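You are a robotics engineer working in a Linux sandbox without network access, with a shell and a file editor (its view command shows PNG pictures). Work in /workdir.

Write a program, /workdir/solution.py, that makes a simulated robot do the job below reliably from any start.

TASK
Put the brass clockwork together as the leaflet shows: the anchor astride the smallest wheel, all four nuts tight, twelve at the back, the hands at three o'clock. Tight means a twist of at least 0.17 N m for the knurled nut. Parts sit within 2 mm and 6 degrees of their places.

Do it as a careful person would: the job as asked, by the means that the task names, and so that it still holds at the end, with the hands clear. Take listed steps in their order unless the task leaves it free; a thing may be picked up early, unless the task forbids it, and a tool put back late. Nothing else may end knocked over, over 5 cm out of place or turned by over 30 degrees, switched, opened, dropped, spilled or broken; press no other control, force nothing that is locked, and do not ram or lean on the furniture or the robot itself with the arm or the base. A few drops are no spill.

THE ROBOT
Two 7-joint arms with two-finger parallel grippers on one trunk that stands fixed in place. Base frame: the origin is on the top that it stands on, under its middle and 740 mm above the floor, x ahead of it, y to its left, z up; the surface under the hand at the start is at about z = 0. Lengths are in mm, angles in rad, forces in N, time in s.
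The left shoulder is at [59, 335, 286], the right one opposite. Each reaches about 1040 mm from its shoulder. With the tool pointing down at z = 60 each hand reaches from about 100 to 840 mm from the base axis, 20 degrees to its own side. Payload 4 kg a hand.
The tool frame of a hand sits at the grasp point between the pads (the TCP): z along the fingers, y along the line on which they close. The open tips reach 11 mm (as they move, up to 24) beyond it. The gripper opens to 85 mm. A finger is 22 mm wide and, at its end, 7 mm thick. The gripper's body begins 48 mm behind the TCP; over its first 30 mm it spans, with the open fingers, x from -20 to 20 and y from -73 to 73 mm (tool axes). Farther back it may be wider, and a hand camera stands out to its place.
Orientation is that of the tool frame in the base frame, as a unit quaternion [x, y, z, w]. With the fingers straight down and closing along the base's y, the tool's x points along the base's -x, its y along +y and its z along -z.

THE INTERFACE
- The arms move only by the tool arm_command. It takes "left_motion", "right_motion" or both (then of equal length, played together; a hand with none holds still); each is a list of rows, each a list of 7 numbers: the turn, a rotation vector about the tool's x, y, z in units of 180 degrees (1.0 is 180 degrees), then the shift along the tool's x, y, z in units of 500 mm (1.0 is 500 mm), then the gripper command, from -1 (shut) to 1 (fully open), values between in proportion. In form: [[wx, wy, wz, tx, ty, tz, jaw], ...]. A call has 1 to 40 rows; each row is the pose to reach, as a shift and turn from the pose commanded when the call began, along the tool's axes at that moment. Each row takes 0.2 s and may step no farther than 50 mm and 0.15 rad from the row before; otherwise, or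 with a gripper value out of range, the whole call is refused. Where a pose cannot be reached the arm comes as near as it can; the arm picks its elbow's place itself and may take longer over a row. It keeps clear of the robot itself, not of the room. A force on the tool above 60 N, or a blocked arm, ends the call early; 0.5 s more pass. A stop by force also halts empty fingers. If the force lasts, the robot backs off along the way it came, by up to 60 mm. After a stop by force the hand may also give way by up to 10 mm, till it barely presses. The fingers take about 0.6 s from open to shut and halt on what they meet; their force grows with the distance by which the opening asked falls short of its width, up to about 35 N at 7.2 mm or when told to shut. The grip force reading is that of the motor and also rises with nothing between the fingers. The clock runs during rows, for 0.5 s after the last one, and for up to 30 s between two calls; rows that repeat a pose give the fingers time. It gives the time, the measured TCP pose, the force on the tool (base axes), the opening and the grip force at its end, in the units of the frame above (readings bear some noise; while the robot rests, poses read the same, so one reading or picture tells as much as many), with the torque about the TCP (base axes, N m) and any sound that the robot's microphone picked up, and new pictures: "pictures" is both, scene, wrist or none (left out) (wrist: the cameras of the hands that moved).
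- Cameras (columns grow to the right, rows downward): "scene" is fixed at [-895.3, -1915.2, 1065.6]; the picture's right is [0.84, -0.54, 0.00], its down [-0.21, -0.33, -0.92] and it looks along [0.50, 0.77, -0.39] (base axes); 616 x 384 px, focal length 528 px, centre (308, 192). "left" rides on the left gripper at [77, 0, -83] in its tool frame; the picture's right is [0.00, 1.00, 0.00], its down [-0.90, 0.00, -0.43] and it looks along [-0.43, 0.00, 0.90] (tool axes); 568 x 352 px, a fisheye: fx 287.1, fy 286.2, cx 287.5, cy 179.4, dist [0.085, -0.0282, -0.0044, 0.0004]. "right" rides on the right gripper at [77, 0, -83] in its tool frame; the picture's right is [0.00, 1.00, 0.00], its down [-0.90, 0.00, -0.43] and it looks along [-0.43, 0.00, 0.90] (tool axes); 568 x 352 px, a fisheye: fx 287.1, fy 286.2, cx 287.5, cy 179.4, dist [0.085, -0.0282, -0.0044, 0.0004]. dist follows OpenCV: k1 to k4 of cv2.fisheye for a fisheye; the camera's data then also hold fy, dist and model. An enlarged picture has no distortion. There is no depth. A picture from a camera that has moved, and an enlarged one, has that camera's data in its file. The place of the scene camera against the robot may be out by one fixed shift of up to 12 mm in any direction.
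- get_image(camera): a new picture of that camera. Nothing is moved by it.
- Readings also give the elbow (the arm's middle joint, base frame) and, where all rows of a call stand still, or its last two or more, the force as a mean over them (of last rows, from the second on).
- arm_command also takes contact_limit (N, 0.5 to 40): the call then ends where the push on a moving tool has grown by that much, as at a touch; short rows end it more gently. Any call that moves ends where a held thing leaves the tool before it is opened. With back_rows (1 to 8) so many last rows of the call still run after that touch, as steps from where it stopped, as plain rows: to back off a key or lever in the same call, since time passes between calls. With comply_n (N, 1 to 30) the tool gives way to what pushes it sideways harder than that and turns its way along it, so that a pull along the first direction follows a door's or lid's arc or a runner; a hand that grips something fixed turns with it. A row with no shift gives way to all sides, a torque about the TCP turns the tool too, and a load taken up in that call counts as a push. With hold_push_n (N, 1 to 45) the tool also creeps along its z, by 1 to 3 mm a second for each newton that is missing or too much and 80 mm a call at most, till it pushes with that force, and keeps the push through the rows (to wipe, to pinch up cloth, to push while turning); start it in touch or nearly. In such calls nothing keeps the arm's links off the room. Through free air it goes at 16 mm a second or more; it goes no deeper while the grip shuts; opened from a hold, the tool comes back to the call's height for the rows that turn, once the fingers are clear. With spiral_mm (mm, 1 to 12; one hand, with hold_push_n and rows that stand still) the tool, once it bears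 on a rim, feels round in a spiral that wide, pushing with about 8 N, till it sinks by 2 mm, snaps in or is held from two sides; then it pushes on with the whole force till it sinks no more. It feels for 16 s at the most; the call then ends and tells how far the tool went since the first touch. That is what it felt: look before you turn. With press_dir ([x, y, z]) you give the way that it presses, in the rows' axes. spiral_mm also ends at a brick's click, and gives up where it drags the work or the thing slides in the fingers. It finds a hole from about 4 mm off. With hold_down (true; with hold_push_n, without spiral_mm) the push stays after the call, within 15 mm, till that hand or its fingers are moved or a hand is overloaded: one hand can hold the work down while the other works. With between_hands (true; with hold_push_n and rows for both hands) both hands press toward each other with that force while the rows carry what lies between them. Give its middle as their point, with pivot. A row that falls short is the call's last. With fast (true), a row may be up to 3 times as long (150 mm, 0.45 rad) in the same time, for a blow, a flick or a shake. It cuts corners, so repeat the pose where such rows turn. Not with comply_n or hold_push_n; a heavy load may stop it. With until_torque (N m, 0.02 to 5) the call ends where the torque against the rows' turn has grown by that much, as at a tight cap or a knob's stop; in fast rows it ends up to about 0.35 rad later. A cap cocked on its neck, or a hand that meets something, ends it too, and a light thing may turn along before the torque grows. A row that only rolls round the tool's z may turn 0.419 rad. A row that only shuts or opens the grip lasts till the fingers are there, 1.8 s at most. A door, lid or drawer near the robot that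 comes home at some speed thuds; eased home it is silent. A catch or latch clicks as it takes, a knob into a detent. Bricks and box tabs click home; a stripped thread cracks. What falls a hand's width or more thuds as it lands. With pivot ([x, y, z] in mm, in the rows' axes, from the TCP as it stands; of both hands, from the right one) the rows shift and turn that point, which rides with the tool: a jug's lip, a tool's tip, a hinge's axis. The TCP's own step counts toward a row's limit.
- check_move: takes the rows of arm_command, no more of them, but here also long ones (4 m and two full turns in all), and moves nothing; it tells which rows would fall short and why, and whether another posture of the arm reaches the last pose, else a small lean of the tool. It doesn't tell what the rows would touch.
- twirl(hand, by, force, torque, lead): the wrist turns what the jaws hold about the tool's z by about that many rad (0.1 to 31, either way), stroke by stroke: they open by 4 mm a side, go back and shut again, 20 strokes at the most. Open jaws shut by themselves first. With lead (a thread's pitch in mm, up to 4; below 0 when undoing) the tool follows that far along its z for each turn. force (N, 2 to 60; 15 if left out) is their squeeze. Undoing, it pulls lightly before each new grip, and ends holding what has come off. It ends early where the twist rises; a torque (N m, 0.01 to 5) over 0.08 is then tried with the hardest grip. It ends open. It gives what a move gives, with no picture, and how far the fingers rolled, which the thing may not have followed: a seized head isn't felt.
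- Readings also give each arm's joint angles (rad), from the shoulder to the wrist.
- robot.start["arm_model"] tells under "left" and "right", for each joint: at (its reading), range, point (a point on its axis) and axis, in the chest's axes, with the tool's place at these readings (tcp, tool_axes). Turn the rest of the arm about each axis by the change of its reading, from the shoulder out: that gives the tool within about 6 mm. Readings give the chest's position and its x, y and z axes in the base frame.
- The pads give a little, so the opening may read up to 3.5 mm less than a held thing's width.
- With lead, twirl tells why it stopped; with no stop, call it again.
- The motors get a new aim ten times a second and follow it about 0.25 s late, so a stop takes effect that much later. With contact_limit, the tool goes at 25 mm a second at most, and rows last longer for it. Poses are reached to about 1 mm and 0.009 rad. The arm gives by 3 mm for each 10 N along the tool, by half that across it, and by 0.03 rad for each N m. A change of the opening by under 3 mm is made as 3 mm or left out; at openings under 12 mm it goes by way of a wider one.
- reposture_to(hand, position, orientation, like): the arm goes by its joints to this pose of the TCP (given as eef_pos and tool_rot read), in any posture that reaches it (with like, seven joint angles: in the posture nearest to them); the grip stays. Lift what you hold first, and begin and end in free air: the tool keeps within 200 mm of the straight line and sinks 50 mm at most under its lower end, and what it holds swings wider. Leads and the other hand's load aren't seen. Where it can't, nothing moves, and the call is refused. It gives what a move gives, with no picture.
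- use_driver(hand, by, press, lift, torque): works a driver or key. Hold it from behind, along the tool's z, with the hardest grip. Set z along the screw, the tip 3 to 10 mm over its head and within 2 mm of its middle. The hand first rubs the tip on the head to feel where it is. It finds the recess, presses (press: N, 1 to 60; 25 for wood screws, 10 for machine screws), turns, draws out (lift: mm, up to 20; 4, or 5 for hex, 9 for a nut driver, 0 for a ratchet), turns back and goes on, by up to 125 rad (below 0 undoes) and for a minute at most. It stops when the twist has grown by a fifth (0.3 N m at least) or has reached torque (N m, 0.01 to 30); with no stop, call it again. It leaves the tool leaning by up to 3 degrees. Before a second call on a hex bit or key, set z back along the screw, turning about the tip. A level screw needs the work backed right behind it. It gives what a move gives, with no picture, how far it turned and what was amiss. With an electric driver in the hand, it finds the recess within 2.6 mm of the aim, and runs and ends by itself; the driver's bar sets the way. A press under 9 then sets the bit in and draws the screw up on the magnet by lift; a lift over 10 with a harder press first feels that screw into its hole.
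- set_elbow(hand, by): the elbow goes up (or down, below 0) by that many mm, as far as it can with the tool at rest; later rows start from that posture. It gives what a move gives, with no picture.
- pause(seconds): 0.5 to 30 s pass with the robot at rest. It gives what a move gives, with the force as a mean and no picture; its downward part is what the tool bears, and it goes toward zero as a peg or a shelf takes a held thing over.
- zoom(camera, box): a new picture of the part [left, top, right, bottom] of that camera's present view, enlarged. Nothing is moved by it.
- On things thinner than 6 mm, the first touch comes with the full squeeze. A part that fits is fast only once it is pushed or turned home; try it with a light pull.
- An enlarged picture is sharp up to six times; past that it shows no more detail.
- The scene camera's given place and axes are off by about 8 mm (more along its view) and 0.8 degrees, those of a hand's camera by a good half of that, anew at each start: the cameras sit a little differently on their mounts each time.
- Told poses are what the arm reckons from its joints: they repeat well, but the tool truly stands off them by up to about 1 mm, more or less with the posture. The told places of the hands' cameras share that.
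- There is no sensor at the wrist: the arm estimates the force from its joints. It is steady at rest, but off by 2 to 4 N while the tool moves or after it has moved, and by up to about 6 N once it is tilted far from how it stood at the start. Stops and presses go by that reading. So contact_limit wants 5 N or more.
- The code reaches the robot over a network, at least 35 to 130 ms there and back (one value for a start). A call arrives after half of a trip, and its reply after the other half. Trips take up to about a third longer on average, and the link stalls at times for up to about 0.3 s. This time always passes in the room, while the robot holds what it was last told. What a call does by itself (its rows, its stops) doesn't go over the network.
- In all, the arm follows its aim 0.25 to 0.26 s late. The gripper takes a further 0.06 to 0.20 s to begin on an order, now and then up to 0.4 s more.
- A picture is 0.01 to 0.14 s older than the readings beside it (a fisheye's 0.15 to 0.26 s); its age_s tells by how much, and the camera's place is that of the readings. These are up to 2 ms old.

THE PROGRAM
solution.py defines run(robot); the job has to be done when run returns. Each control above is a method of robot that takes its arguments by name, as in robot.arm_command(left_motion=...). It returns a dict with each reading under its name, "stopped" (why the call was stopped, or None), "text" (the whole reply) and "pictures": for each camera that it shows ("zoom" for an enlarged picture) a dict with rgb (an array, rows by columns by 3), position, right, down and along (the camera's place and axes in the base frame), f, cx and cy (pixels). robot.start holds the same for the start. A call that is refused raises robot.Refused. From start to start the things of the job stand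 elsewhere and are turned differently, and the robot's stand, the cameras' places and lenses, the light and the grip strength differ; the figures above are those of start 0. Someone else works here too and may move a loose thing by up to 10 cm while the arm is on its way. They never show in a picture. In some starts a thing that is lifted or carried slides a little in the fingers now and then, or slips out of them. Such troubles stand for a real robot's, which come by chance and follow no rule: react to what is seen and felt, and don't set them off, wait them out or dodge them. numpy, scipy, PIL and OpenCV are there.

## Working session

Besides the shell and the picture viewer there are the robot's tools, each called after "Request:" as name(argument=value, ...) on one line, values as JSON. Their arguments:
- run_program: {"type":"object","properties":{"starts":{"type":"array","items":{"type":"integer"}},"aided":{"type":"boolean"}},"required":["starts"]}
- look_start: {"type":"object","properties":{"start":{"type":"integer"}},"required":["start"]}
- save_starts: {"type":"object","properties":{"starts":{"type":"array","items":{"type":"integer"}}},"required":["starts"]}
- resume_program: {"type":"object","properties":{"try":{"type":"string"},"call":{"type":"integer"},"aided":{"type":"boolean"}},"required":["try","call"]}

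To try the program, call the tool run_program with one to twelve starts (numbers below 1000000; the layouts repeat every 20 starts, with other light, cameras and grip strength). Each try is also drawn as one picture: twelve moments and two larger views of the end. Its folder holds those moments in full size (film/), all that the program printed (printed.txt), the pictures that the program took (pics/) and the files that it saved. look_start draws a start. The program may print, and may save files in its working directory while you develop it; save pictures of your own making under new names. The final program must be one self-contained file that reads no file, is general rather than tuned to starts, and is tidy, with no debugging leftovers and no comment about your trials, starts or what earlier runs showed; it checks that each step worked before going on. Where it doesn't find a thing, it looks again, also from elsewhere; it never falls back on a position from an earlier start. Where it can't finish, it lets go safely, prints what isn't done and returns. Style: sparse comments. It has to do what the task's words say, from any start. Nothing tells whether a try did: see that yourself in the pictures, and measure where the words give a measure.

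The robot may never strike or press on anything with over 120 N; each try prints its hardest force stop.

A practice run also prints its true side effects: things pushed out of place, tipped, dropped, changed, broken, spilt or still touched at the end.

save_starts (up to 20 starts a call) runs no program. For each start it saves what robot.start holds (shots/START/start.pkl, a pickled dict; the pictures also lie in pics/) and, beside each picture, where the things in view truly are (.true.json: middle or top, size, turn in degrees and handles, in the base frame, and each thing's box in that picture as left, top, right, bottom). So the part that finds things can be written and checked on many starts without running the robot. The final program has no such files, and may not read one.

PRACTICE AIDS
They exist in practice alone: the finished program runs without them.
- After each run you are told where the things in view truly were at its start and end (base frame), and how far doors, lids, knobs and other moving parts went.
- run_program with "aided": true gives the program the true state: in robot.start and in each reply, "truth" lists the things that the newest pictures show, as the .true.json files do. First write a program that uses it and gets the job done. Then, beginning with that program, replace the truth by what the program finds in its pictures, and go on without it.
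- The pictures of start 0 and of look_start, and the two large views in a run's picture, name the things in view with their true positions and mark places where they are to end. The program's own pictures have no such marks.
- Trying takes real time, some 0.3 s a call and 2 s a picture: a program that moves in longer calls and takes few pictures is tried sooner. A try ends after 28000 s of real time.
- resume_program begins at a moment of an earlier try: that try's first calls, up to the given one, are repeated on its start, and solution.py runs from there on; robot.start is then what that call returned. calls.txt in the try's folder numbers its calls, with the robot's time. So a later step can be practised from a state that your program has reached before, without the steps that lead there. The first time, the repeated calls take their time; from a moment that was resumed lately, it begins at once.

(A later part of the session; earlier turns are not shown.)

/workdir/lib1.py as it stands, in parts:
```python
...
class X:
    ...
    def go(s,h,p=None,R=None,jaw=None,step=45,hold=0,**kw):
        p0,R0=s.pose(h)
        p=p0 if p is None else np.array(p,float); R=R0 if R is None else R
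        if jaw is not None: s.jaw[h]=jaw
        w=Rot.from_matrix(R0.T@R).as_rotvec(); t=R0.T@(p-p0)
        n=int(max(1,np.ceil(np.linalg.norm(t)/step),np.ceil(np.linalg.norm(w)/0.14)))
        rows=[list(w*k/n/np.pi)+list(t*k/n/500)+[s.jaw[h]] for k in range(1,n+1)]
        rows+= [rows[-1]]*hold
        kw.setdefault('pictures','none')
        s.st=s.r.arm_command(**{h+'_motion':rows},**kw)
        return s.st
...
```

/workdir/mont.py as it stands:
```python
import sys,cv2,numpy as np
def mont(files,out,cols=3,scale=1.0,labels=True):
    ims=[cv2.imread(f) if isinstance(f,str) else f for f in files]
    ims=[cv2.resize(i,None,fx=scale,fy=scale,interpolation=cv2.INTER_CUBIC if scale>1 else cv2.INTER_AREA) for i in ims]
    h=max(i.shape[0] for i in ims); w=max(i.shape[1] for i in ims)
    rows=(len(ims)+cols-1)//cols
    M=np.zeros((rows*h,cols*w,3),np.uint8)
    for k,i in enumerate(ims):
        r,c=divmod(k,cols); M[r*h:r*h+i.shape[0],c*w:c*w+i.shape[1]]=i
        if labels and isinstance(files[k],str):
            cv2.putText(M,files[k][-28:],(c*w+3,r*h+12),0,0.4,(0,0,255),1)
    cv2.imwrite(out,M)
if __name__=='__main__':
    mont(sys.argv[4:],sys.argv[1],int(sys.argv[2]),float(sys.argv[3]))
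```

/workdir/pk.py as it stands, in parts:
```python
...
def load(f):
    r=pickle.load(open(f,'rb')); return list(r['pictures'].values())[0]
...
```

View /workdir/v/a.png

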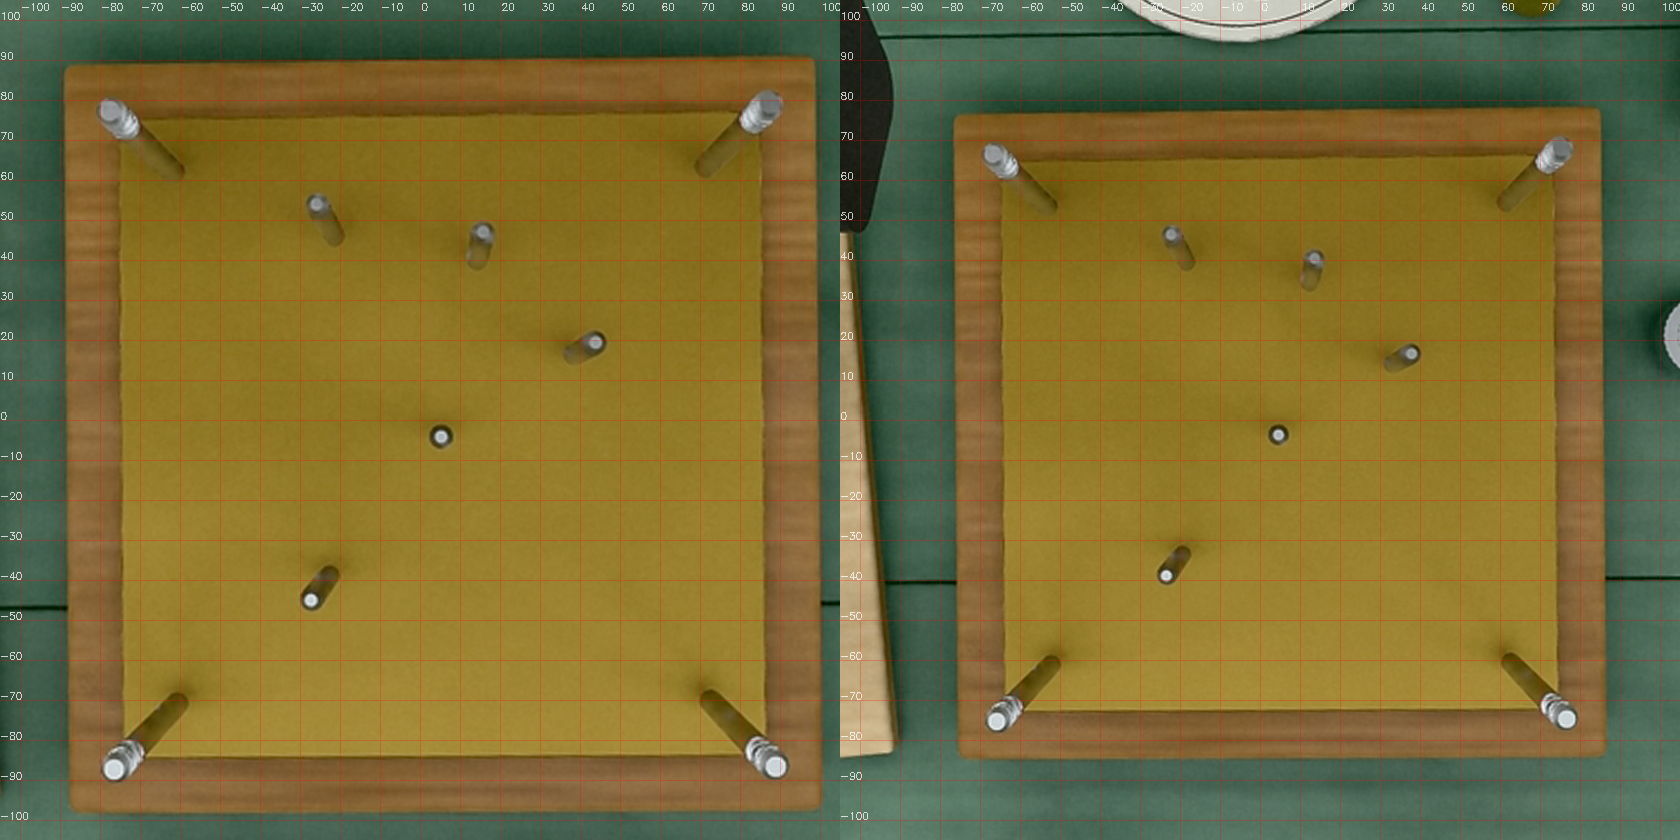

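```bash
cd /workdir; python3 mont.py v/a.png 5 0.62 $(for s in 0 1 3 4 5 7 8 10 11 12 13 14 15 17 18; do echo shots/$s/pics/000_{left,right}.png; done)
```

```text
(no output)
```

View /workdir/v/a.png

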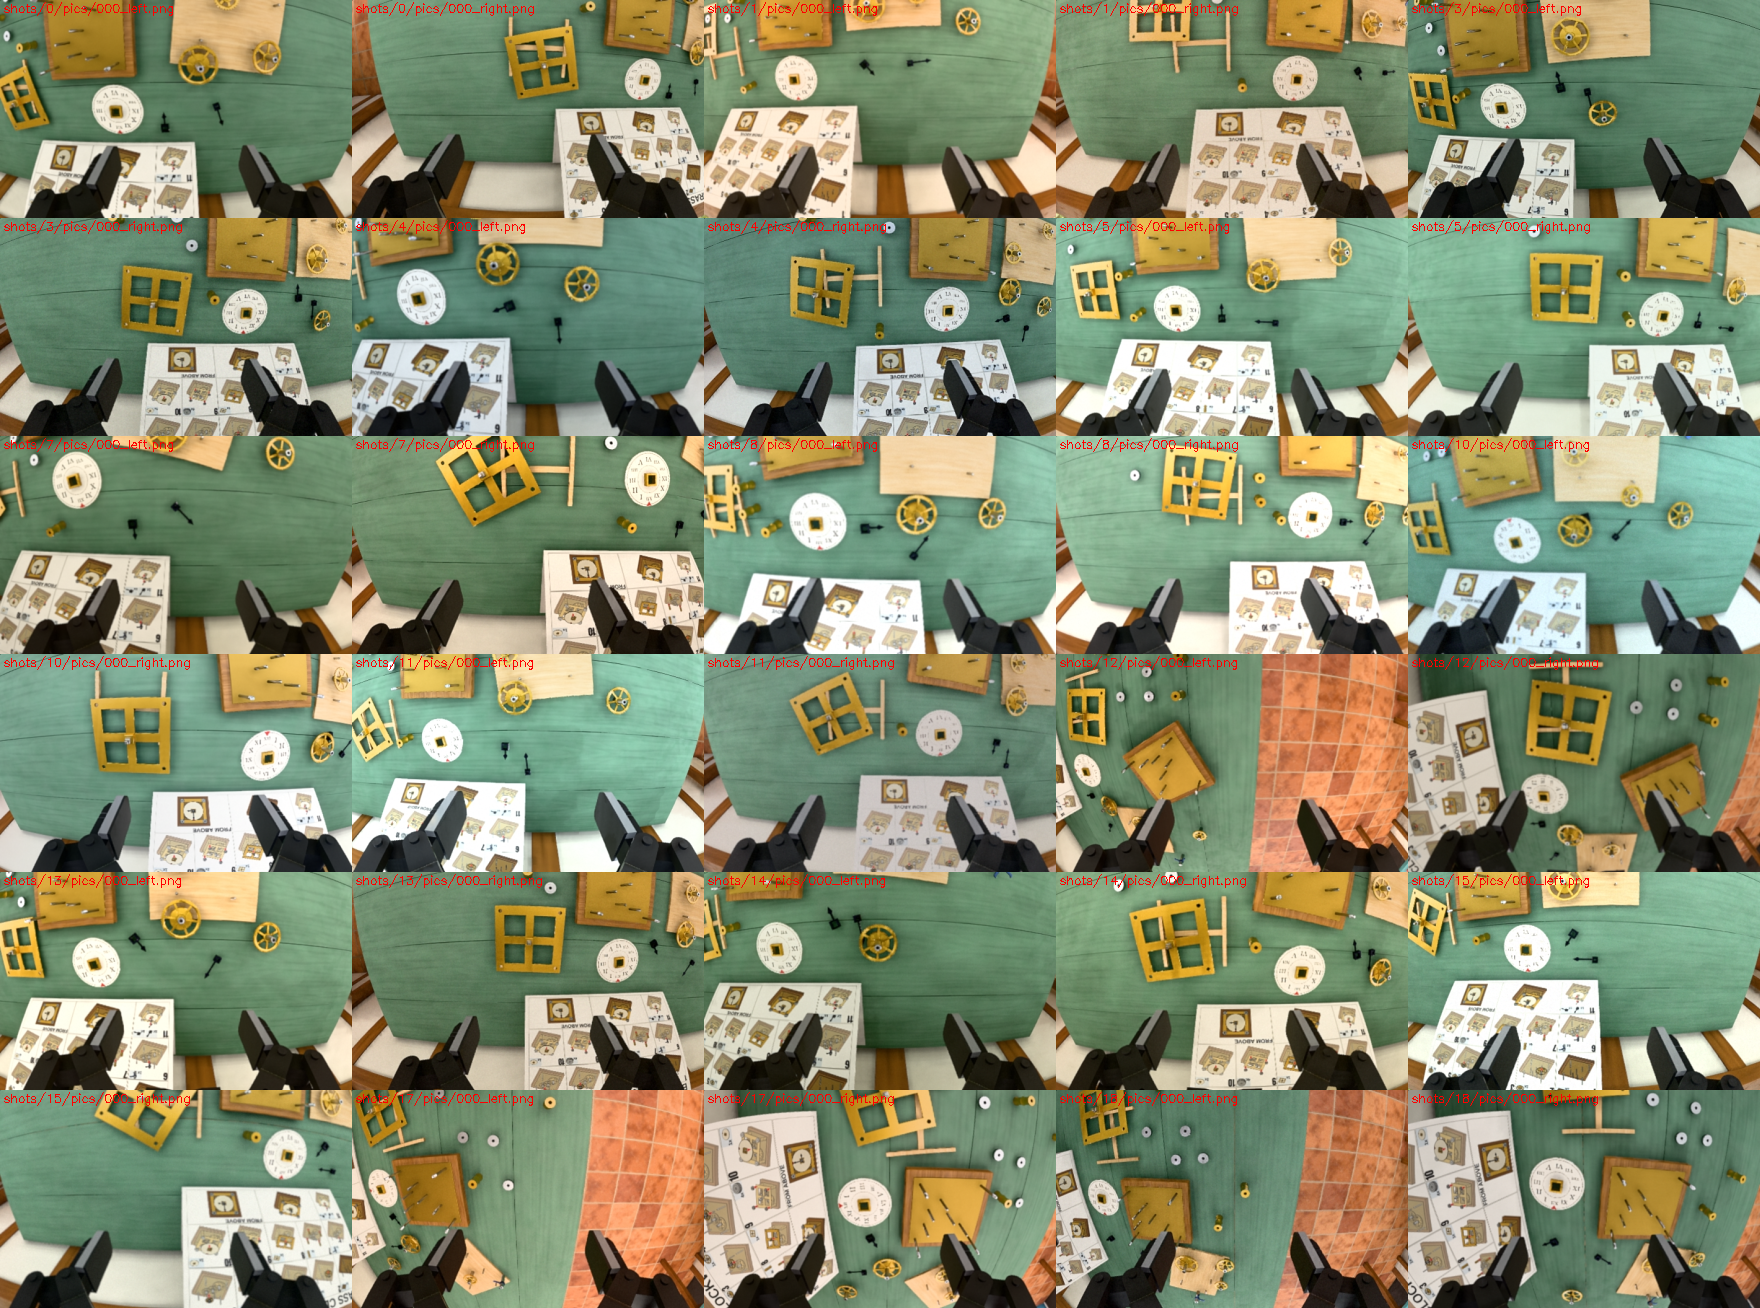

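```bash
cd /workdir; mkdir -p src; cat > src/a_base.py <<'E'
"""Assembles the brass clockwork with two arms and their hand cameras.

Lengths are in mm, angles in rad; a pose is a 4 x 4 matrix in the base frame.
"""
import itertools

import cv2
import numpy as np
from scipy import ndimage
from scipy.optimize import least_squares
from scipy.spatial.transform import Rotation

PI = np.pi
UP = np.array([0.0, 0.0, 1.0])
inv = np.linalg.inv
norm = np.linalg.norm


# ---------------------------------------------------------------- poses

def pose(at=(0, 0, 0), turn=(0, 0, 0)):
    T = np.eye(4)
    T[:3, :3] = turn if np.ndim(turn) == 2 else cv2.Rodrigues(np.array(turn, float))[0]
    T[:3, 3] = at
    return T


def yawed(angle, at=(0, 0, 0)):
    return pose(at, (0, 0, angle))


def rotvec(R):
    return Rotation.from_matrix(R[:3, :3]).as_rotvec()


def carry(T, points):
    return np.asarray(points, float) @ T[:3, :3].T + T[:3, 3]


def shifted(T, by):
    return pose(T[:3, 3] + by, T[:3, :3])


def nudged(T, step):
    """T shifted by step[:3] and turned by step[3:] about its own origin."""
    return pose(T[:3, 3] + step[:3], pose(turn=step[3:])[:3, :3] @ T[:3, :3])


def gap(A, B):
    """The step that nudges A to B."""
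    return np.r_[B[:3, 3] - A[:3, 3], rotvec(B[:3, :3] @ A[:3, :3].T)]


def unit(v):
    return v / np.maximum(norm(v, axis=-1, keepdims=True), 1e-12)


def wrap(angle, period=2 * PI):
    return (angle + period / 2) % period - period / 2


def heading(v):
    return np.arctan2(v[1], v[0])


def flat(angle):
    return np.array([np.cos(angle), np.sin(angle), 0.0])


def swing(a, b):
    """The shortest rotation vector from direction a to direction b."""
    axis = np.cross(a, b)
    if norm(axis) < 1e-9:
        return np.array([0.0 if a @ b > 0 else PI, 0, 0])
    return unit(axis) * np.arctan2(norm(axis), a @ b)


def tilt_of(T):
    return np.arccos(np.clip(T[2, 2], -1, 1))
E
cat > src/b_shapes.py <<'E'


# ---------------------------------------------------------------- shapes

TABLE, BRASS, OAK, PINE, WHITE, DARK, BLUE, RED, SHINY = range(9)


def disc(radius, z0, z1, paint, at=(0, 0), bore=0.0, trust=1.0, rim=None):
    """An upright cylinder; trust weighs its edges in a fit, rim its outer ones."""
    return [1, *at, 0, radius, radius, bore, z0, z1, paint, trust, trust if rim is None else rim]


def box(length, width, z0, z1, paint, at=(0, 0), turn=0.0, bore=0.0, trust=1.0):
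    return [0, *at, turn, length / 2, width / 2, bore / 2, z0, z1, paint, trust, trust]


def span(lo, hi, origin, ray):
    ray = np.where(np.abs(ray) < 1e-9, 1e-9, ray)
    a, b = (lo - origin) / ray, (hi - origin) / ray
    return np.minimum(a, b), np.maximum(a, b)


class Shape:
    """A rigid thing made of upright prisms, for ray casting, edge fitting and clearances."""

    def __init__(self, prisms):
        self.prisms = np.array(prisms, float)
        (self.round, self.x, self.y, self.turn, self.a, self.b, self.bore,
         self.z0, self.z1, self.paint, self.trust, self.rim) = self.prisms.T
        self.round = self.round > 0
        self.paint = self.paint.astype(int)
        self.skin = self._skin(4.0)
        self.middle = (self.skin.min(0) + self.skin.max(0)) / 2
        self.radius = norm(self.skin - self.middle, axis=1).max()

    def _outline(self, k, a, b, step):
        """Points and outward normals round a circle or rectangle about prism k."""
        if self.round[k]:
            angle = np.linspace(0, 2 * PI, max(10, int(2 * PI * a / step)), endpoint=False)
            out = np.c_[np.cos(angle), np.sin(angle)]
            xy = a * out
        else:
            xy, out = [], []
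            for n, depth, half in (((1, 0), a, b), ((0, 1), b, a), ((-1, 0), a, b), ((0, -1), b, a)):
                count = max(2, int(2 * half / step))
                along = (np.arange(count) + 0.5) / count * 2 * half - half
                xy.append(depth * np.array(n) + np.outer(along, (-n[1], n[0])))
                out.append(np.tile(n, (count, 1)))
            xy, out = np.vstack(xy), np.vstack(out)
        R = yawed(self.turn[k])[:2, :2]
        return xy @ R.T + (self.x[k], self.y[k]), out @ R.T

    def _skin(self, step):
        points = []
        for k in range(len(self.prisms)):
            inset = np.arange(0, min(self.a[k], self.b[k]) - self.bore[k], 2 * step)
            rings = [self._outline(k, self.a[k] - d, self.b[k] - d, 2 * step if d else step)[0] for d in inset]
            for z in np.linspace(self.z0[k], self.z1[k], 2 + int((self.z1[k] - self.z0[k]) / step)):
                xy = np.vstack(rings) if z == self.z1[k] else rings[0]
                points.append(np.c_[xy, np.full(len(xy), z)])
        return np.vstack(points)

    def _local(self, x, y):
        c, s = np.cos(self.turn), np.sin(self.turn)
        return c * x + s * y, c * y - s * x

    def distance(self, points):
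        """Distance of each point from the shape, below zero inside; bores count as filled."""
        x, y = self._local(points[:, :1] - self.x, points[:, 1:2] - self.y)
        dx = np.where(self.round, np.hypot(x, y) - self.a, np.abs(x) - self.a)
        dy = np.where(self.round, -1e3, np.abs(y) - self.b)
        dz = np.maximum(self.z0 - points[:, 2:], points[:, 2:] - self.z1)
        outside = np.sqrt(np.maximum(dx, 0) ** 2 + np.maximum(dy, 0) ** 2 + np.maximum(dz, 0) ** 2)
        return (outside + np.minimum(np.maximum(np.maximum(dx, dy), dz), 0)).min(1)

    def cast(self, eye, rays):
        """Range to the first prism along each unit ray, that prism, and whether a flat face is hit."""
        ox, oy = self._local(eye[0] - self.x, eye[1] - self.y)
        dx, dy = self._local(rays[:, :1], rays[:, 1:2])
        dd = np.maximum(dx * dx + dy * dy, 1e-12)
        mid = -(ox * dx + oy * dy) / dd
        miss = ox * ox + oy * oy - mid * mid * dd

        def through(a, b):
            half = np.sqrt(np.abs(a * a - miss) / dd) * np.sign(a * a - miss)
            (x0, x1), (y0, y1) = span(-a, a, ox, dx), span(-b, b, oy, dy)
            return (np.where(self.round, mid - half, np.maximum(x0, y0)),
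                    np.where(self.round, mid + half, np.minimum(x1, y1)))

        lid, floor = span(self.z0, self.z1, eye[2], rays[:, 2:])
        enter, leave = through(self.a, self.b)
        enter, leave = np.maximum(enter, lid), np.minimum(leave, floor)
        near, far = through(self.bore, self.bore)
        hit = np.where((self.bore > 0) & (near < enter) & (enter < far), far, enter)
        hit = np.where((hit < leave) & (hit > 0), hit, np.inf)
        k = hit.argmin(1)
        rows = np.arange(len(rays))
        return hit[rows, k], k, hit[rows, k] == lid[rows, k]

    def edges(self, eye, step):
        """Points on the edges and contours as seen from eye, their tangents and their weights."""
        rows = []
        for k in range(len(self.prisms)):
            z0, z1 = self.z0[k], self.z1[k]
            for a, b, trust in ((self.a[k], self.b[k], self.rim[k]), (self.bore[k], self.bore[k], self.trust[k])):
                if a <= 0 or trust <= 0:
                    continue
                xy, out = self._outline(k, a, b, step * (2.5 if max(a, b) > 45 else 1))
                one = np.ones((len(xy), 1))
                rows += [np.c_[xy, z * one, -out[:, 1], out[:, 0], 0 * one, trust * one] for z in (z0, z1)]
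                if z1 - z0 < 2.5:
                    continue
                if self.round[k]:
                    to = eye[:2] - (self.x[k], self.y[k])
                    side = heading(to) + np.arccos(min(1, a / norm(to))) * np.array([1, -1])
                    posts = a * np.c_[np.cos(side), np.sin(side)]
                else:
                    posts = np.array([[a, b], [a, -b], [-a, b], [-a, -b]]) @ yawed(self.turn[k])[:2, :2].T
                count = max(1, int((z1 - z0) / step / 1.5))
                for (x, y), i in itertools.product(posts + (self.x[k], self.y[k]), range(count)):
                    rows.append([[x, y, z0 + (i + 0.5) / count * (z1 - z0), 0, 0, 1, trust]])
        rows = np.vstack(rows)
        return rows[:, :3], rows[:, 3:6], rows[:, 6]
E
cat > src/d_vision.py <<'E'


# ---------------------------------------------------------------- pictures

def ramp(x, zero, one):
    return np.clip((x - zero) / (one - zero), 0, 1)


def band(x, a, b, c, d):
    return np.minimum(ramp(x, a, b), ramp(x, d, c))


def cast(scene, eye, rays):
    """Range, paint and surface number of the first hit among (shape, pose) pairs."""
    depth = np.full(len(rays), np.inf)
    paint = np.full(len(rays), TABLE)
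    surface = np.full(len(rays), -1)
    for n, (shape, T) in enumerate(scene):
        to = carry(T, shape.middle) - eye
        near = np.flatnonzero(to @ to - (rays @ to) ** 2 < (shape.radius + 3) ** 2)
        if len(near):
            t, k, lid = shape.cast(carry(inv(T), eye), rays[near] @ T[:3, :3])
            first = t < depth[near]
            i, k = near[first], k[first]
            shiny = (shape.paint[k] == SHINY) & lid[first]
            depth[i], paint[i] = t[first], np.where(shiny, WHITE, shape.paint[k])
            surface[i] = 1000 * n + 2 * k + lid[first]
    return depth, paint, surface


class View:
    """An undistorted picture with its camera's pose, and what hides part of it."""

    def __init__(self, picture, camera, gains=(1, 1, 1), hiding=()):
        self.camera, self.eye, self.hiding = camera, camera[:3, 3], list(hiding)
        self.f, self.centre = picture['f'], np.array([picture['cx'], picture['cy']]) - PIXEL_CENTRE
        rgb = np.clip(picture['rgb'].astype(np.float32) / 255 * np.float32(gains), 0, 1)
        self.rgb = cv2.GaussianBlur(rgb, (0, 0), 0.7)
        self.size = np.array(rgb.shape[1::-1])
        self.lab = cv2.cvtColor(self.rgb, cv2.COLOR_RGB2Lab) * np.float32([1, 1.6, 1.2])
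        self._paints = None

    @property
    def paints(self):
        """For each paint, how well each pixel matches it, from 0 to 1."""
        if self._paints is None:
            hue, sat, val = cv2.split(cv2.cvtColor(self.rgb, cv2.COLOR_RGB2HSV))
            lit = ramp(val, 0.10, 0.20)
            maps = {
                TABLE: band(hue, 85, 110, 180, 195) * ramp(sat, 0.10, 0.20) * ramp(val, 0.05, 0.12),
                BRASS: band(hue, 36, 42, 62, 80) * ramp(sat, 0.40, 0.55) * lit,
                OAK: band(hue, 12, 20, 36, 42) * ramp(sat, 0.45, 0.58) * lit,
                PINE: band(hue, 15, 24, 44, 54) * band(sat, 0.14, 0.24, 0.45, 0.58) * ramp(val, 0.25, 0.4),
                WHITE: ramp(sat, 0.24, 0.14) * ramp(val, 0.28, 0.42),
                DARK: np.maximum(ramp(val, 0.16, 0.09), band(hue, 195, 210, 270, 300) * ramp(val, 0.32, 0.22)),
                BLUE: band(hue, 192, 205, 235, 250) * ramp(sat, 0.35, 0.5) * ramp(val, 0.14, 0.24),
                RED: ramp(np.abs(wrap(hue, 360)), 20, 12) * ramp(sat, 0.35, 0.5) * lit,
                SHINY: np.full(hue.shape, 0.5)}
            self._paints = np.dstack([maps[k] for k in range(len(maps))]).astype(np.float32)
        return self._paints

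    def project(self, points):
        p = (points - self.eye) @ self.camera[:3, :3]
        return self.centre + self.f * p[..., :2] / np.maximum(p[..., 2:], 1e-3)

    def rays(self, uv):
        xy = (uv - self.centre) / self.f
        return unit(np.concatenate([xy, np.ones(xy.shape[:-1] + (1,))], -1)) @ self.camera[:3, :3].T

    def onto(self, uv, height):
        rays = self.rays(uv)
        return self.eye + rays * (height - self.eye[2]) / np.minimum(rays[..., 2:], -1e-3)

    def shows(self, uv, margin=2):
        return ((uv > margin) & (uv < self.size - 1 - margin)).all(-1)

    def sample(self, image, uv):
        uv = uv.astype(np.float32)
        return cv2.remap(image, uv[..., 0], uv[..., 1], cv2.INTER_LINEAR, borderMode=cv2.BORDER_REPLICATE)

    def edge_points(self, shape, T, others, spacing):
        """The shape's visible edge points with their normals in the picture and the paints on both sides."""
        scale = norm(carry(T, shape.middle) - self.eye) / self.f
        local, tangent, trust = shape.edges(carry(inv(T), self.eye), spacing * scale)
        P = carry(T, local)
        uv = self.project(P)
        along = self.project(P + 0.1 * tangent @ T[:3, :3].T) - uv
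        keep = self.shows(uv, 6) & (norm(along, axis=1) > 0.02 / scale)
        local, P, uv, trust, along = local[keep], P[keep], uv[keep], trust[keep], unit(along[keep])
        normal = along[:, ::-1] * (1, -1)
        scene = [(shape, T), *others, *self.hiding]
        (d0, p0, s0), (d1, p1, s1) = (cast(scene, self.eye, self.rays(uv + k * normal)) for k in (-0.8, 0.8))
        reach = norm(P - self.eye, axis=1)
        slack = 1.0 + 4 * scale
        keep = (cast(scene, self.eye, unit(P - self.eye))[0] > reach - slack) & (s0 != s1)
        keep &= np.minimum(d0, d1) > reach - 2 * slack
        with np.errstate(invalid='ignore'):
            level = (s0 % 2 == 1) & (s1 % 2 == 1) & (np.abs(d0 - d1) < slack)
        keep &= ((s0 // 1000 == 0) | (s1 // 1000 == 0)) & ~(level & (p0 == p1))
        trust = trust * np.where(p0 == p1, 0.3, 1.0)
        return local[keep], normal[keep], trust[keep], p0[keep], p1[keep]

    def find_edges(self, uv, normal, paint0, paint1, reach):
        """Offset of the best edge along each normal, in pixels, and its strength from 0 to 1."""
        s = np.arange(-reach - 1.5, reach + 1.6, 0.5)
        grid = uv[:, None] + s[:, None] * normal[:, None]
        side = normal[:, None, ::-1] * (1, -1)
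        colour = sum(self.sample(self.lab, grid + k * side) for k in (-1.2, 0, 1.2)) / 3
        slope = norm(colour[:, 4:] - colour[:, :-4], axis=2)
        s = s[2:-2]
        score = np.sqrt(slope) * np.exp(-0.5 * (s / (0.8 * reach)) ** 2)
        if reach > 2.5:
            rows = np.arange(len(uv))[:, None]
            for paint, k in ((paint0, -2.0), (paint1, 2.0)):
                at = np.rint(np.clip(grid[:, 2:-2] + k * normal[:, None], 0, self.size - 1)).astype(int)
                score = score * (0.3 + self.paints[at[..., 1], at[..., 0], paint[rows]])
        peak = (slope[:, 1:-1] >= slope[:, :-2]) & (slope[:, 1:-1] > slope[:, 2:])
        i = (score[:, 1:-1] * peak).argmax(1)
        rows = np.arange(len(uv))
        a, b, c = (slope[rows, i + k] for k in range(3))
        offset = s[i + 1] + 0.25 * np.clip((a - c) / np.minimum(a - 2 * b + c, -1e-6), -1, 1)
        return offset, ramp(b, 2.5, 14) * peak[rows, i]


class Fit:
    """A fitted pose, the share of its edges that were found, and its information matrix."""

    def __init__(self, T, share=0.0, info=None):
        self.T, self.share, self.info = T, share, info


def fit(views, shape, T, spread, others=(), reaches=(8, 5, 3, 2, 2), spacing=6.0):
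    """Refines a pose by the edges in the views; spread is the start's uncertainty, as a step."""
    start, prior = T, np.diag(1 / np.square(spread))
    share, info = 0.0, np.zeros((6, 6))
    for reach in reaches:
        found = []
        for view in views:
            local, normal, trust, p0, p1 = view.edge_points(shape, T, others, spacing)
            if len(local):
                uv = view.project(carry(T, local))
                offset, strength = view.find_edges(uv, normal, p0, p1, reach)
                found.append((view, local, normal, uv + offset[:, None] * normal, trust, strength))
        if not found:
            break
        trust, strength = (np.concatenate([f[k] for f in found]) for k in (4, 5))
        for width in np.geomspace(1.3 * reach, max(1.2, 0.5 * reach), 4):
            error, slope = [], []
            for view, local, normal, target, _, _ in found:
                P = carry(T, local)
                uv = view.project(P)
                error.append(((target - uv) * normal).sum(1))
                depth = (P - view.eye) @ view.camera[:3, 2]
                pull = np.c_[view.f * normal, -((uv - view.centre) * normal).sum(1)] / depth[:, None]
                pull = pull @ view.camera[:3, :3].T
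                slope.append(np.c_[pull, np.cross(P - T[:3, 3], pull)])
            error, slope = np.concatenate(error), np.vstack(slope)
            weight = trust * strength * np.maximum(0, 1 - (error / width) ** 2) ** 2 / (0.75 * reach) ** 2
            info = slope.T @ (slope * weight[:, None])
            T = nudged(T, np.linalg.solve(info + prior, slope.T @ (weight * error) + prior @ gap(T, start)))
        share = (trust * (strength > 0.15) * (np.abs(error) < 1.2)).sum() / trust.sum()
    return Fit(T, share, info)
E
cat > dev.py <<'E'
import glob,pickle,os,sys
PIXEL_CENTRE=0.5
for _f in sorted(glob.glob('/workdir/src/*.py')):
    exec(compile(open(_f).read(),_f,'exec'),globals())
np.set_printoptions(precision=2,suppress=True,linewidth=200)
from mont import mont
def loadr(f): return pickle.load(open(f,'rb'))
def told(p):
    u,_,vt=np.linalg.svd(np.c_[p['right'],p['down'],p['along']]); return pose(p['position'],u@vt)
def pic(f): return list(loadr(f)['pictures'].values())[0]
def overlay(view,scene,scale=2,spacing=5,crop=None):
    im=cv2.resize((view.rgb[:,:,::-1]**0.85*255).astype(np.uint8),None,fx=scale,fy=scale,interpolation=cv2.INTER_CUBIC)
    for n,(shape,T) in enumerate(scene):
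        local,normal,trust,p0,p1=view.edge_points(shape,T,scene[:n]+scene[n+1:],spacing)
        if not len(local): continue
        uv=view.project(carry(T,local)); off,st=view.find_edges(uv,normal,p0,p1,2)
        for q,o,s in zip(uv,off,st):
            c=(0,0,255) if (s>0.15 and abs(o)<1.2) else (255,0,255)
            cv2.circle(im,tuple(np.rint(((q+0.5)*scale-0.5)*16).astype(int)),12,c if c==(255,0,255) else (255,255,0),-1,cv2.LINE_AA,4)
    if crop is not None:
        u=(view.project(np.array(crop[0],float))*scale).astype(int); r=crop[1]
        im=cv2.getRectSubPix(im,(2*r,2*r),(float(u[0]),float(u[1])))
    return im
E
cat > t1.py <<'E'
from dev import *
import time
def block(q):
    st,zs,zp,zb,zo,ab,ao=q[:7]; pins=q[7:].reshape(-1,2)
    P=[box(2*ao,2*ao,0,zo-1,OAK,trust=0.3),box(2*ao-2,2*ao-2,zo-1,zo,OAK,trust=0),box(2*ab,2*ab,zo,zb,BRASS)]
    for sx in(-1,1):
        for sy in (-1,1):
            P+=[disc(3,zb,zs-1.5,SHINY,(sx*st,sy*st)),disc(2,zs-1.5,zs,SHINY,(sx*st,sy*st))]
    for xy in pins: P+=[disc(2.5,zb,zp-1,SHINY,xy),disc(1.5,zp-1,zp,SHINY,xy)]
    return Shape(P)
q=np.array([66,91,70,25,22,80,95, -28,-35, 0,0, 33.5,20, 10,44, -26,50.])
if __name__=='__main__':
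  S=block(q); ims=[]
  for k in range(15):
    p=pic(f'runs/007_start3/b_left_{k}.pkl'); v=View(p,told(p))
    t=time.time()
    f=fit([v],S,yawed(-PI/2,(320,0,0)),[5,5,5,.02,.02,.02],reaches=(20,14,8,5,3,2,2))
    print(k,gap(yawed(-PI/2,(320,0,0)),f.T)*[1,1,1,1e3,1e3,1e3],round(f.share,2),round(time.time()-t,2))
    if k in (0,12): ims.append(overlay(v,[(S,f.T)],scale=1.7))
  mont(ims,'v/a.png',2,1)
E
python3 t1.py
```

```text
0 [ -3.57  -5.21   0.14 -14.16   3.45   7.96] 0.83 0.12
1 [  2.48  -5.8    0.57  -8.83 -10.83   6.48] 0.8 0.09
2 [  5.86   0.05   1.1    5.88 -13.2    7.73] 0.82 0.08
3 [ 1.45  4.98  0.68 14.83  0.47  6.63] 0.81 0.08
4 [-4.65  3.71  0.6   5.94 12.6   6.33] 0.82 0.07
5 [ -3.37  -5.24  -0.27 -15.09  -0.25   2.48] 0.7 0.09
6 [  2.45  -4.64  -0.42  -8.27 -13.63  -0.33] 0.77 0.09
7 [  5.1    0.86  -0.68  11.38 -11.44  -1.25] 0.77 0.09
8 [ 0.78  4.81 -0.61 14.08  3.46  2.09] 0.75 0.09
9 [-4.63  2.67 -0.6   2.38 15.87 -1.33] 0.79 0.09
10 [ -2.77  -5.02  -0.11 -15.24  -0.62  -0.82] 0.72 0.09
11 [  2.73  -4.16   0.15 -19.06 -10.41  -6.43] 0.76 0.09
12 [  4.46   0.69   0.25  -1.49 -19.46  -4.16] 0.76 0.1
13 [ 0.33  4.22 -0.13 16.48 -6.99 -1.37] 0.71 0.1
14 [-4.18  2.43 -0.31  9.54 14.25 -5.51] 0.72 0.1
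```

View /workdir/v/a.png

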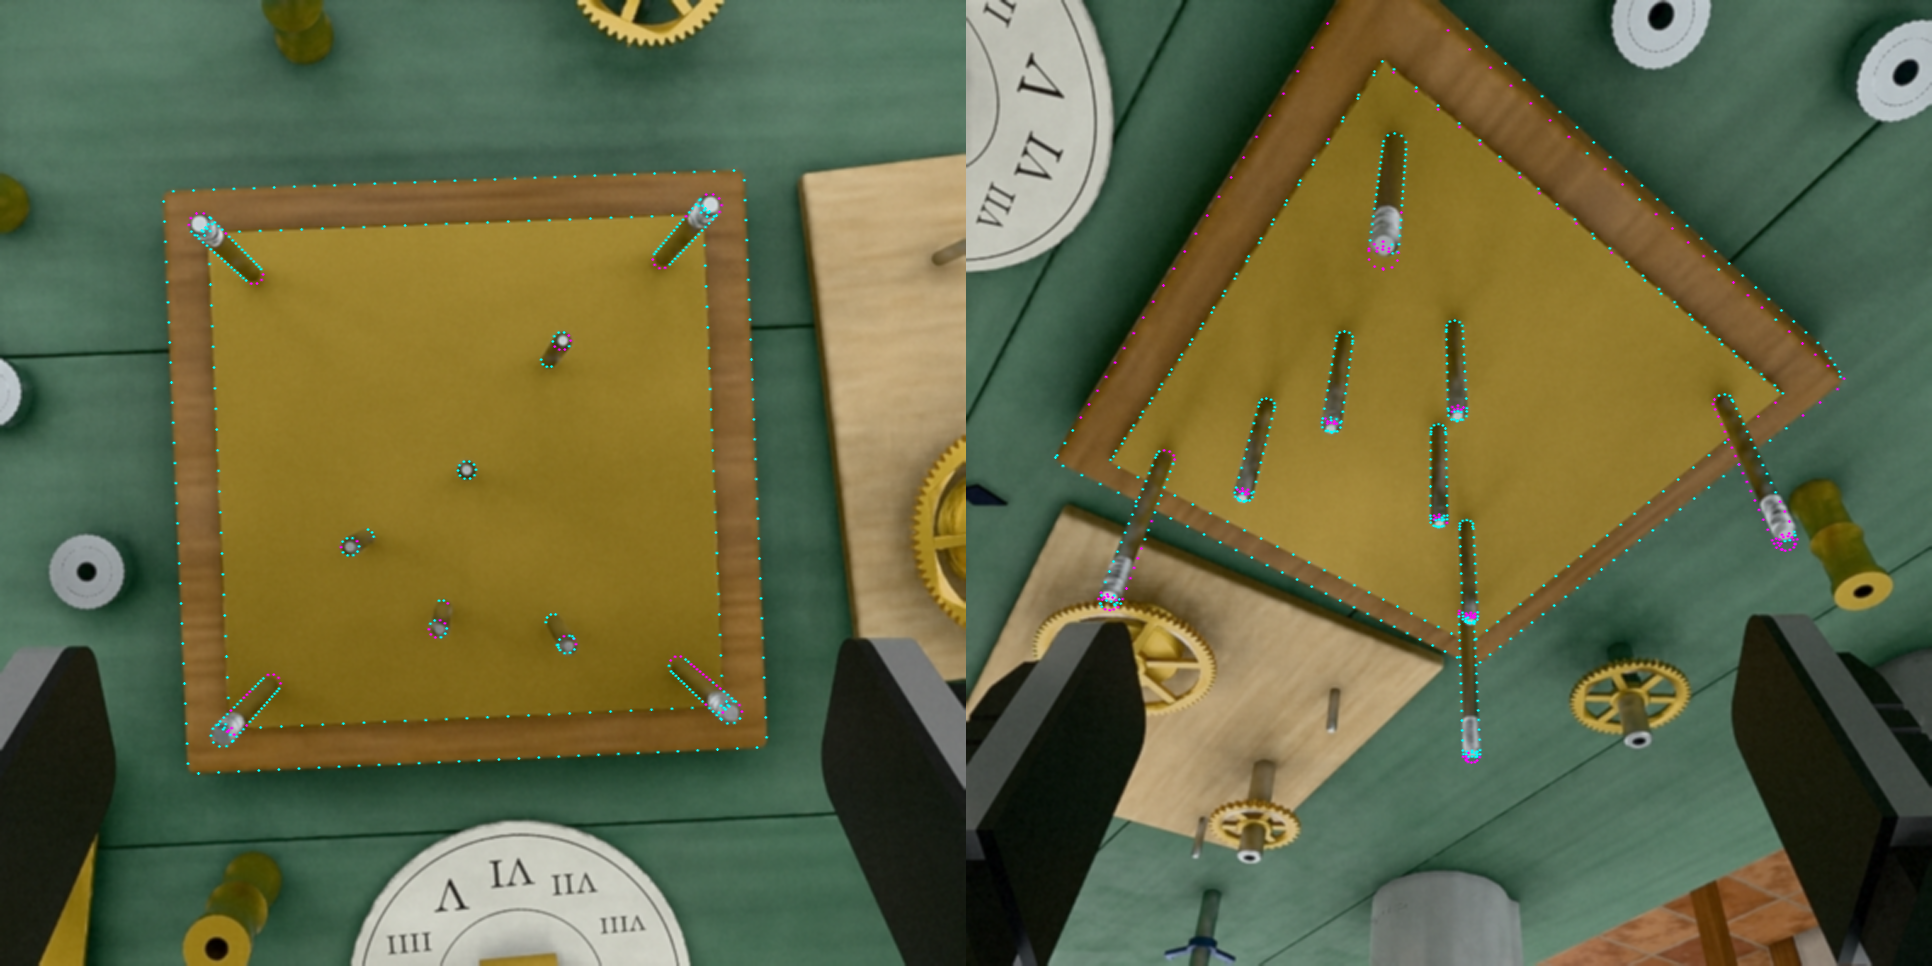

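```bash
cd /workdir; cat > geo.py <<'E'
from dev import *
from scipy.spatial import cKDTree
def refine(make,q,fixed,views,Ts,spread,others=None,rounds=(4,3,2,2,2,2),names=None,qs=2.0,shared=False,spacing=4):
    """joint fit of dimensions q and one pose per view (or one shared)"""
    q=np.array(q,float); free=[i for i in range(len(q)) if i not in fixed]; nq=len(free); Ts=list(Ts); T0=list(Ts); q0=q.copy()
    for reach in rounds:
        S=make(q); Sd=[]
        for i in free:
            qq=q.copy(); qq[i]+=1e-3; Sd.append(make(qq))
        data=[]
        for k,v in enumerate(views):
            T=Ts[0 if shared else k]
            local,normal,trust,p0,p1=v.edge_points(S,T,others[k] if others else (),spacing)
            P=carry(T,local); uv=v.project(P); off,st=v.find_edges(uv,normal,p0,p1,reach)
            depth=(P-v.eye)@v.camera[:3,2]
            pull=(np.c_[v.f*normal,-((uv-v.centre)*normal).sum(1)]/depth[:,None])@v.camera[:3,:3].T
            Jq=np.zeros((len(P),nq)); eye=carry(inv(T),v.eye); sc=norm(carry(T,S.middle)-v.eye)/v.f
            for j,s in enumerate(Sd):
                e=s.edges(eye,spacing*sc)[0]; d,i=cKDTree(e).query(local)
                dl=np.where(d[:,None]<5e-3,e[i]-local,0)/1e-3
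                Jq[:,j]=((dl@T[:3,:3].T)*pull).sum(1)
            data.append((off,trust*st,Jq,np.c_[pull,np.cross(P-T[:3,3],pull)]))
        n=nq+6*len(Ts); x=np.zeros(n)
        for width in (1.3*reach,reach,max(1.2,.6*reach),max(1.2,.5*reach)):
            H=np.zeros((n,n)); g=np.zeros(n); E=[]
            H[range(nq),range(nq)]+=1/qs**2; g[:nq]+=(q0-q)[free]/qs**2
            for k in range(len(Ts)):
                i=nq+6*k+np.arange(6); H[i,i]+=1/np.square(spread); g[i]+=gap(Ts[k],T0[k])/np.square(spread)
            for k,(off,w,Jq,Jp) in enumerate(data):
                idx=np.r_[np.arange(nq),nq+6*(0 if shared else k)+np.arange(6)]; J=np.c_[Jq,Jp]
                e=off-J@x[idx]; ww=w*np.maximum(0,1-(e/width)**2)**2
                H[np.ix_(idx,idx)]+=J.T@(J*ww[:,None]); g[idx]+=J.T@(ww*off); E.append(np.c_[e,w])
            x=np.linalg.solve(H,g)
        q[free]+=x[:nq]; Ts=[nudged(T,x[nq+6*k:nq+6*k+6]) for k,T in enumerate(Ts)]
    E=np.vstack(E); print('median abs px',np.median(np.abs(E[E[:,1]>.2,0])).round(2))
    sd=np.zeros(len(q)); sd[free]=np.sqrt(np.diag(inv(H))[:nq])
    print(' '.join(f"{names[i] if names else i}={q[i]:.2f}({sd[i]:.2f})" for i in range(len(q))))
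    return q,Ts
E
cat > t2.py <<'E'
from geo import *
from t1 import block,q
q[:7]=[66,89,68,23,20,80,95]
views=[];Ts=[];meta=[]
for h in ('left','right'):
  for k in range(15):
    p=pic(f'runs/007_start3/b_{h}_{k}.pkl'); v=View(p,told(p))
    f=fit([v],block(q),yawed(-PI/2,(320,0,0)),[5,5,5,.02,.02,.02],reaches=(20,14,8,5,3,2,2))
    views.append(v); Ts.append(f.T); meta.append((h,k))
q,Ts=refine(block,q,[5,4],views,Ts,[5,5,5,.02,.02,.02],names='st zs zp zb zo ab ao'.split()+['x','y']*5)
pickle.dump((q,Ts),open('v/blockfit.pkl','wb'))
E
python3 t2.py
```

```text
median abs px 0.27
st=66.61(0.02) zs=86.04(0.08) zp=68.48(0.08) zb=22.84(0.08) zo=20.00(0.00) ab=80.00(0.00) ao=95.02(0.04) x=-28.21(0.03) y=-34.87(0.03) x=0.03(0.03) y=0.03(0.03) x=33.28(0.03) y=19.98(0.03) x=9.40(0.03) y=43.88(0.03) x=-26.39(0.03) y=50.25(0.03)
```

```bash
cd /workdir; cat > t3.py <<'E'
from geo import *
from t1 import block
q,Ts=pickle.load(open('v/blockfit.pkl','rb'))
S=block(q); B=yawed(-PI/2,(320,0,0))
mounts={}
for n,h in enumerate(('left','right')):
    C=[told(pic(f'runs/007_start3/b_{h}_{k}.pkl')) for k in range(15)]
    T=Ts[15*n:15*n+15]
    def res(x):
        X=pose(x[:3],x[3:6]); Bk=nudged(B,x[6:]); out=[]
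        for c,t in zip(C,T):
            m=c@X@inv(c)@t
            g=gap(Bk,m); g[:3]+=np.cross(g[3:],[0,0,50]); out.append(g*[1,1,1,100,100,100])
        return np.concatenate(out)
    r=least_squares(res,np.zeros(12)); print(h,r.x*([1,1,1,1e3,1e3,1e3]*2)); print((res(r.x).reshape(-1,6)*[1,1,1,10,10,10]))
    mounts[h]=pose(r.x[:3],r.x[3:6])
pickle.dump(mounts,open('v/mounts3.pkl','wb'))
ims=[]
for f in ('stud_25','stud_90'):
    p=pic(f'runs/005_start3/{f}.pkl'); v=View(p,told(p)@mounts['right'])
    F=fit([v],S,B,[1,1,1,.002,.002,.002],reaches=(14,8,5,3,2,2)); print(gap(B,F.T))
    ims.append(overlay(v,[(S,F.T)],1.5))
mont(ims,'v/a.png',2,1)
E
python3 t3.py
```

```text
left [ 0.    1.58 -2.03 -5.22 14.28  7.44 -0.41 -0.57  4.67  0.35 -0.1  -0.3 ]
[[ 0.23  0.23 -0.45 -0.43 -2.57  0.82]
 [-0.12 -0.09 -0.01  2.36 -1.35 -0.65]
 [ 0.31  0.08  0.44  1.61  1.03  0.47]
 [-0.17 -0.11  0.06 -0.25  2.67 -0.52]
 [-0.07  0.03  0.01 -2.29 -0.06 -0.83]
 [-0.25 -0.03 -0.09  0.58  0.44  2.02]
 [-0.34  0.02  0.04 -1.25  2.81  0.38]
 [ 0.39  0.07 -0.   -0.47 -0.46 -0.75]
 [-0.14  0.07 -0.04  1.34 -1.82 -0.4 ]
 [-0.   -0.07 -0.23 -0.11 -0.27 -0.02]
 [ 0.02 -0.11  0.06 -0.39 -0.11  1.5 ]
 [-0.02  0.06  0.28 -2.24  2.08 -0.45]
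 [ 0.08  0.09  0.03 -0.69 -1.05 -0.67]
 [-0.08 -0.17  0.07  1.77 -1.23 -0.99]
 [ 0.17 -0.06 -0.17  0.45 -0.1   0.08]]
right [-1.38  1.07 -3.99  2.69 -8.48  1.94 -0.41 -0.14  5.13 -0.01  2.78 -1.98]
[[-0.35 -0.28 -0.46  1.07 -0.1   0.34]
 [-0.11 -0.36 -0.33  0.04 -0.08 -0.18]
 [-0.21 -0.13  0.55 -0.14  1.63 -0.96]
 [ 0.19  0.02  0.68 -0.84 -0.7   0.28]
 [ 0.36 -0.15  0.48 -0.1  -2.83 -0.27]
 [-0.26  0.23 -0.36  0.05  0.32  1.15]
 [-0.16  0.28 -0.17 -1.37 -2.08  0.16]
 [ 0.3   0.44  0.02  0.02 -0.55 -0.2 ]
 [-0.16  0.38  0.07  0.72  2.64 -0.86]
 [ 0.02 -0.33  0.   -0.1  -0.18 -0.5 ]
 [ 0.    0.12  0.04  0.21  0.4   2.16]
 [-0.24  0.17  0.14 -0.97  0.42  1.21]
 [ 0.24  0.08 -0.33  1.07 -1.05 -0.48]
 [ 0.1  -0.09 -0.19  0.18  2.4  -1.04]
 [ 0.28 -0.39 -0.15  0.16 -0.24 -0.83]]
[ 0.71 -0.15  0.87 -0.   -0.   -0.  ]
[ 0.37 -0.7  -0.12 -0.   -0.   -0.  ]
```

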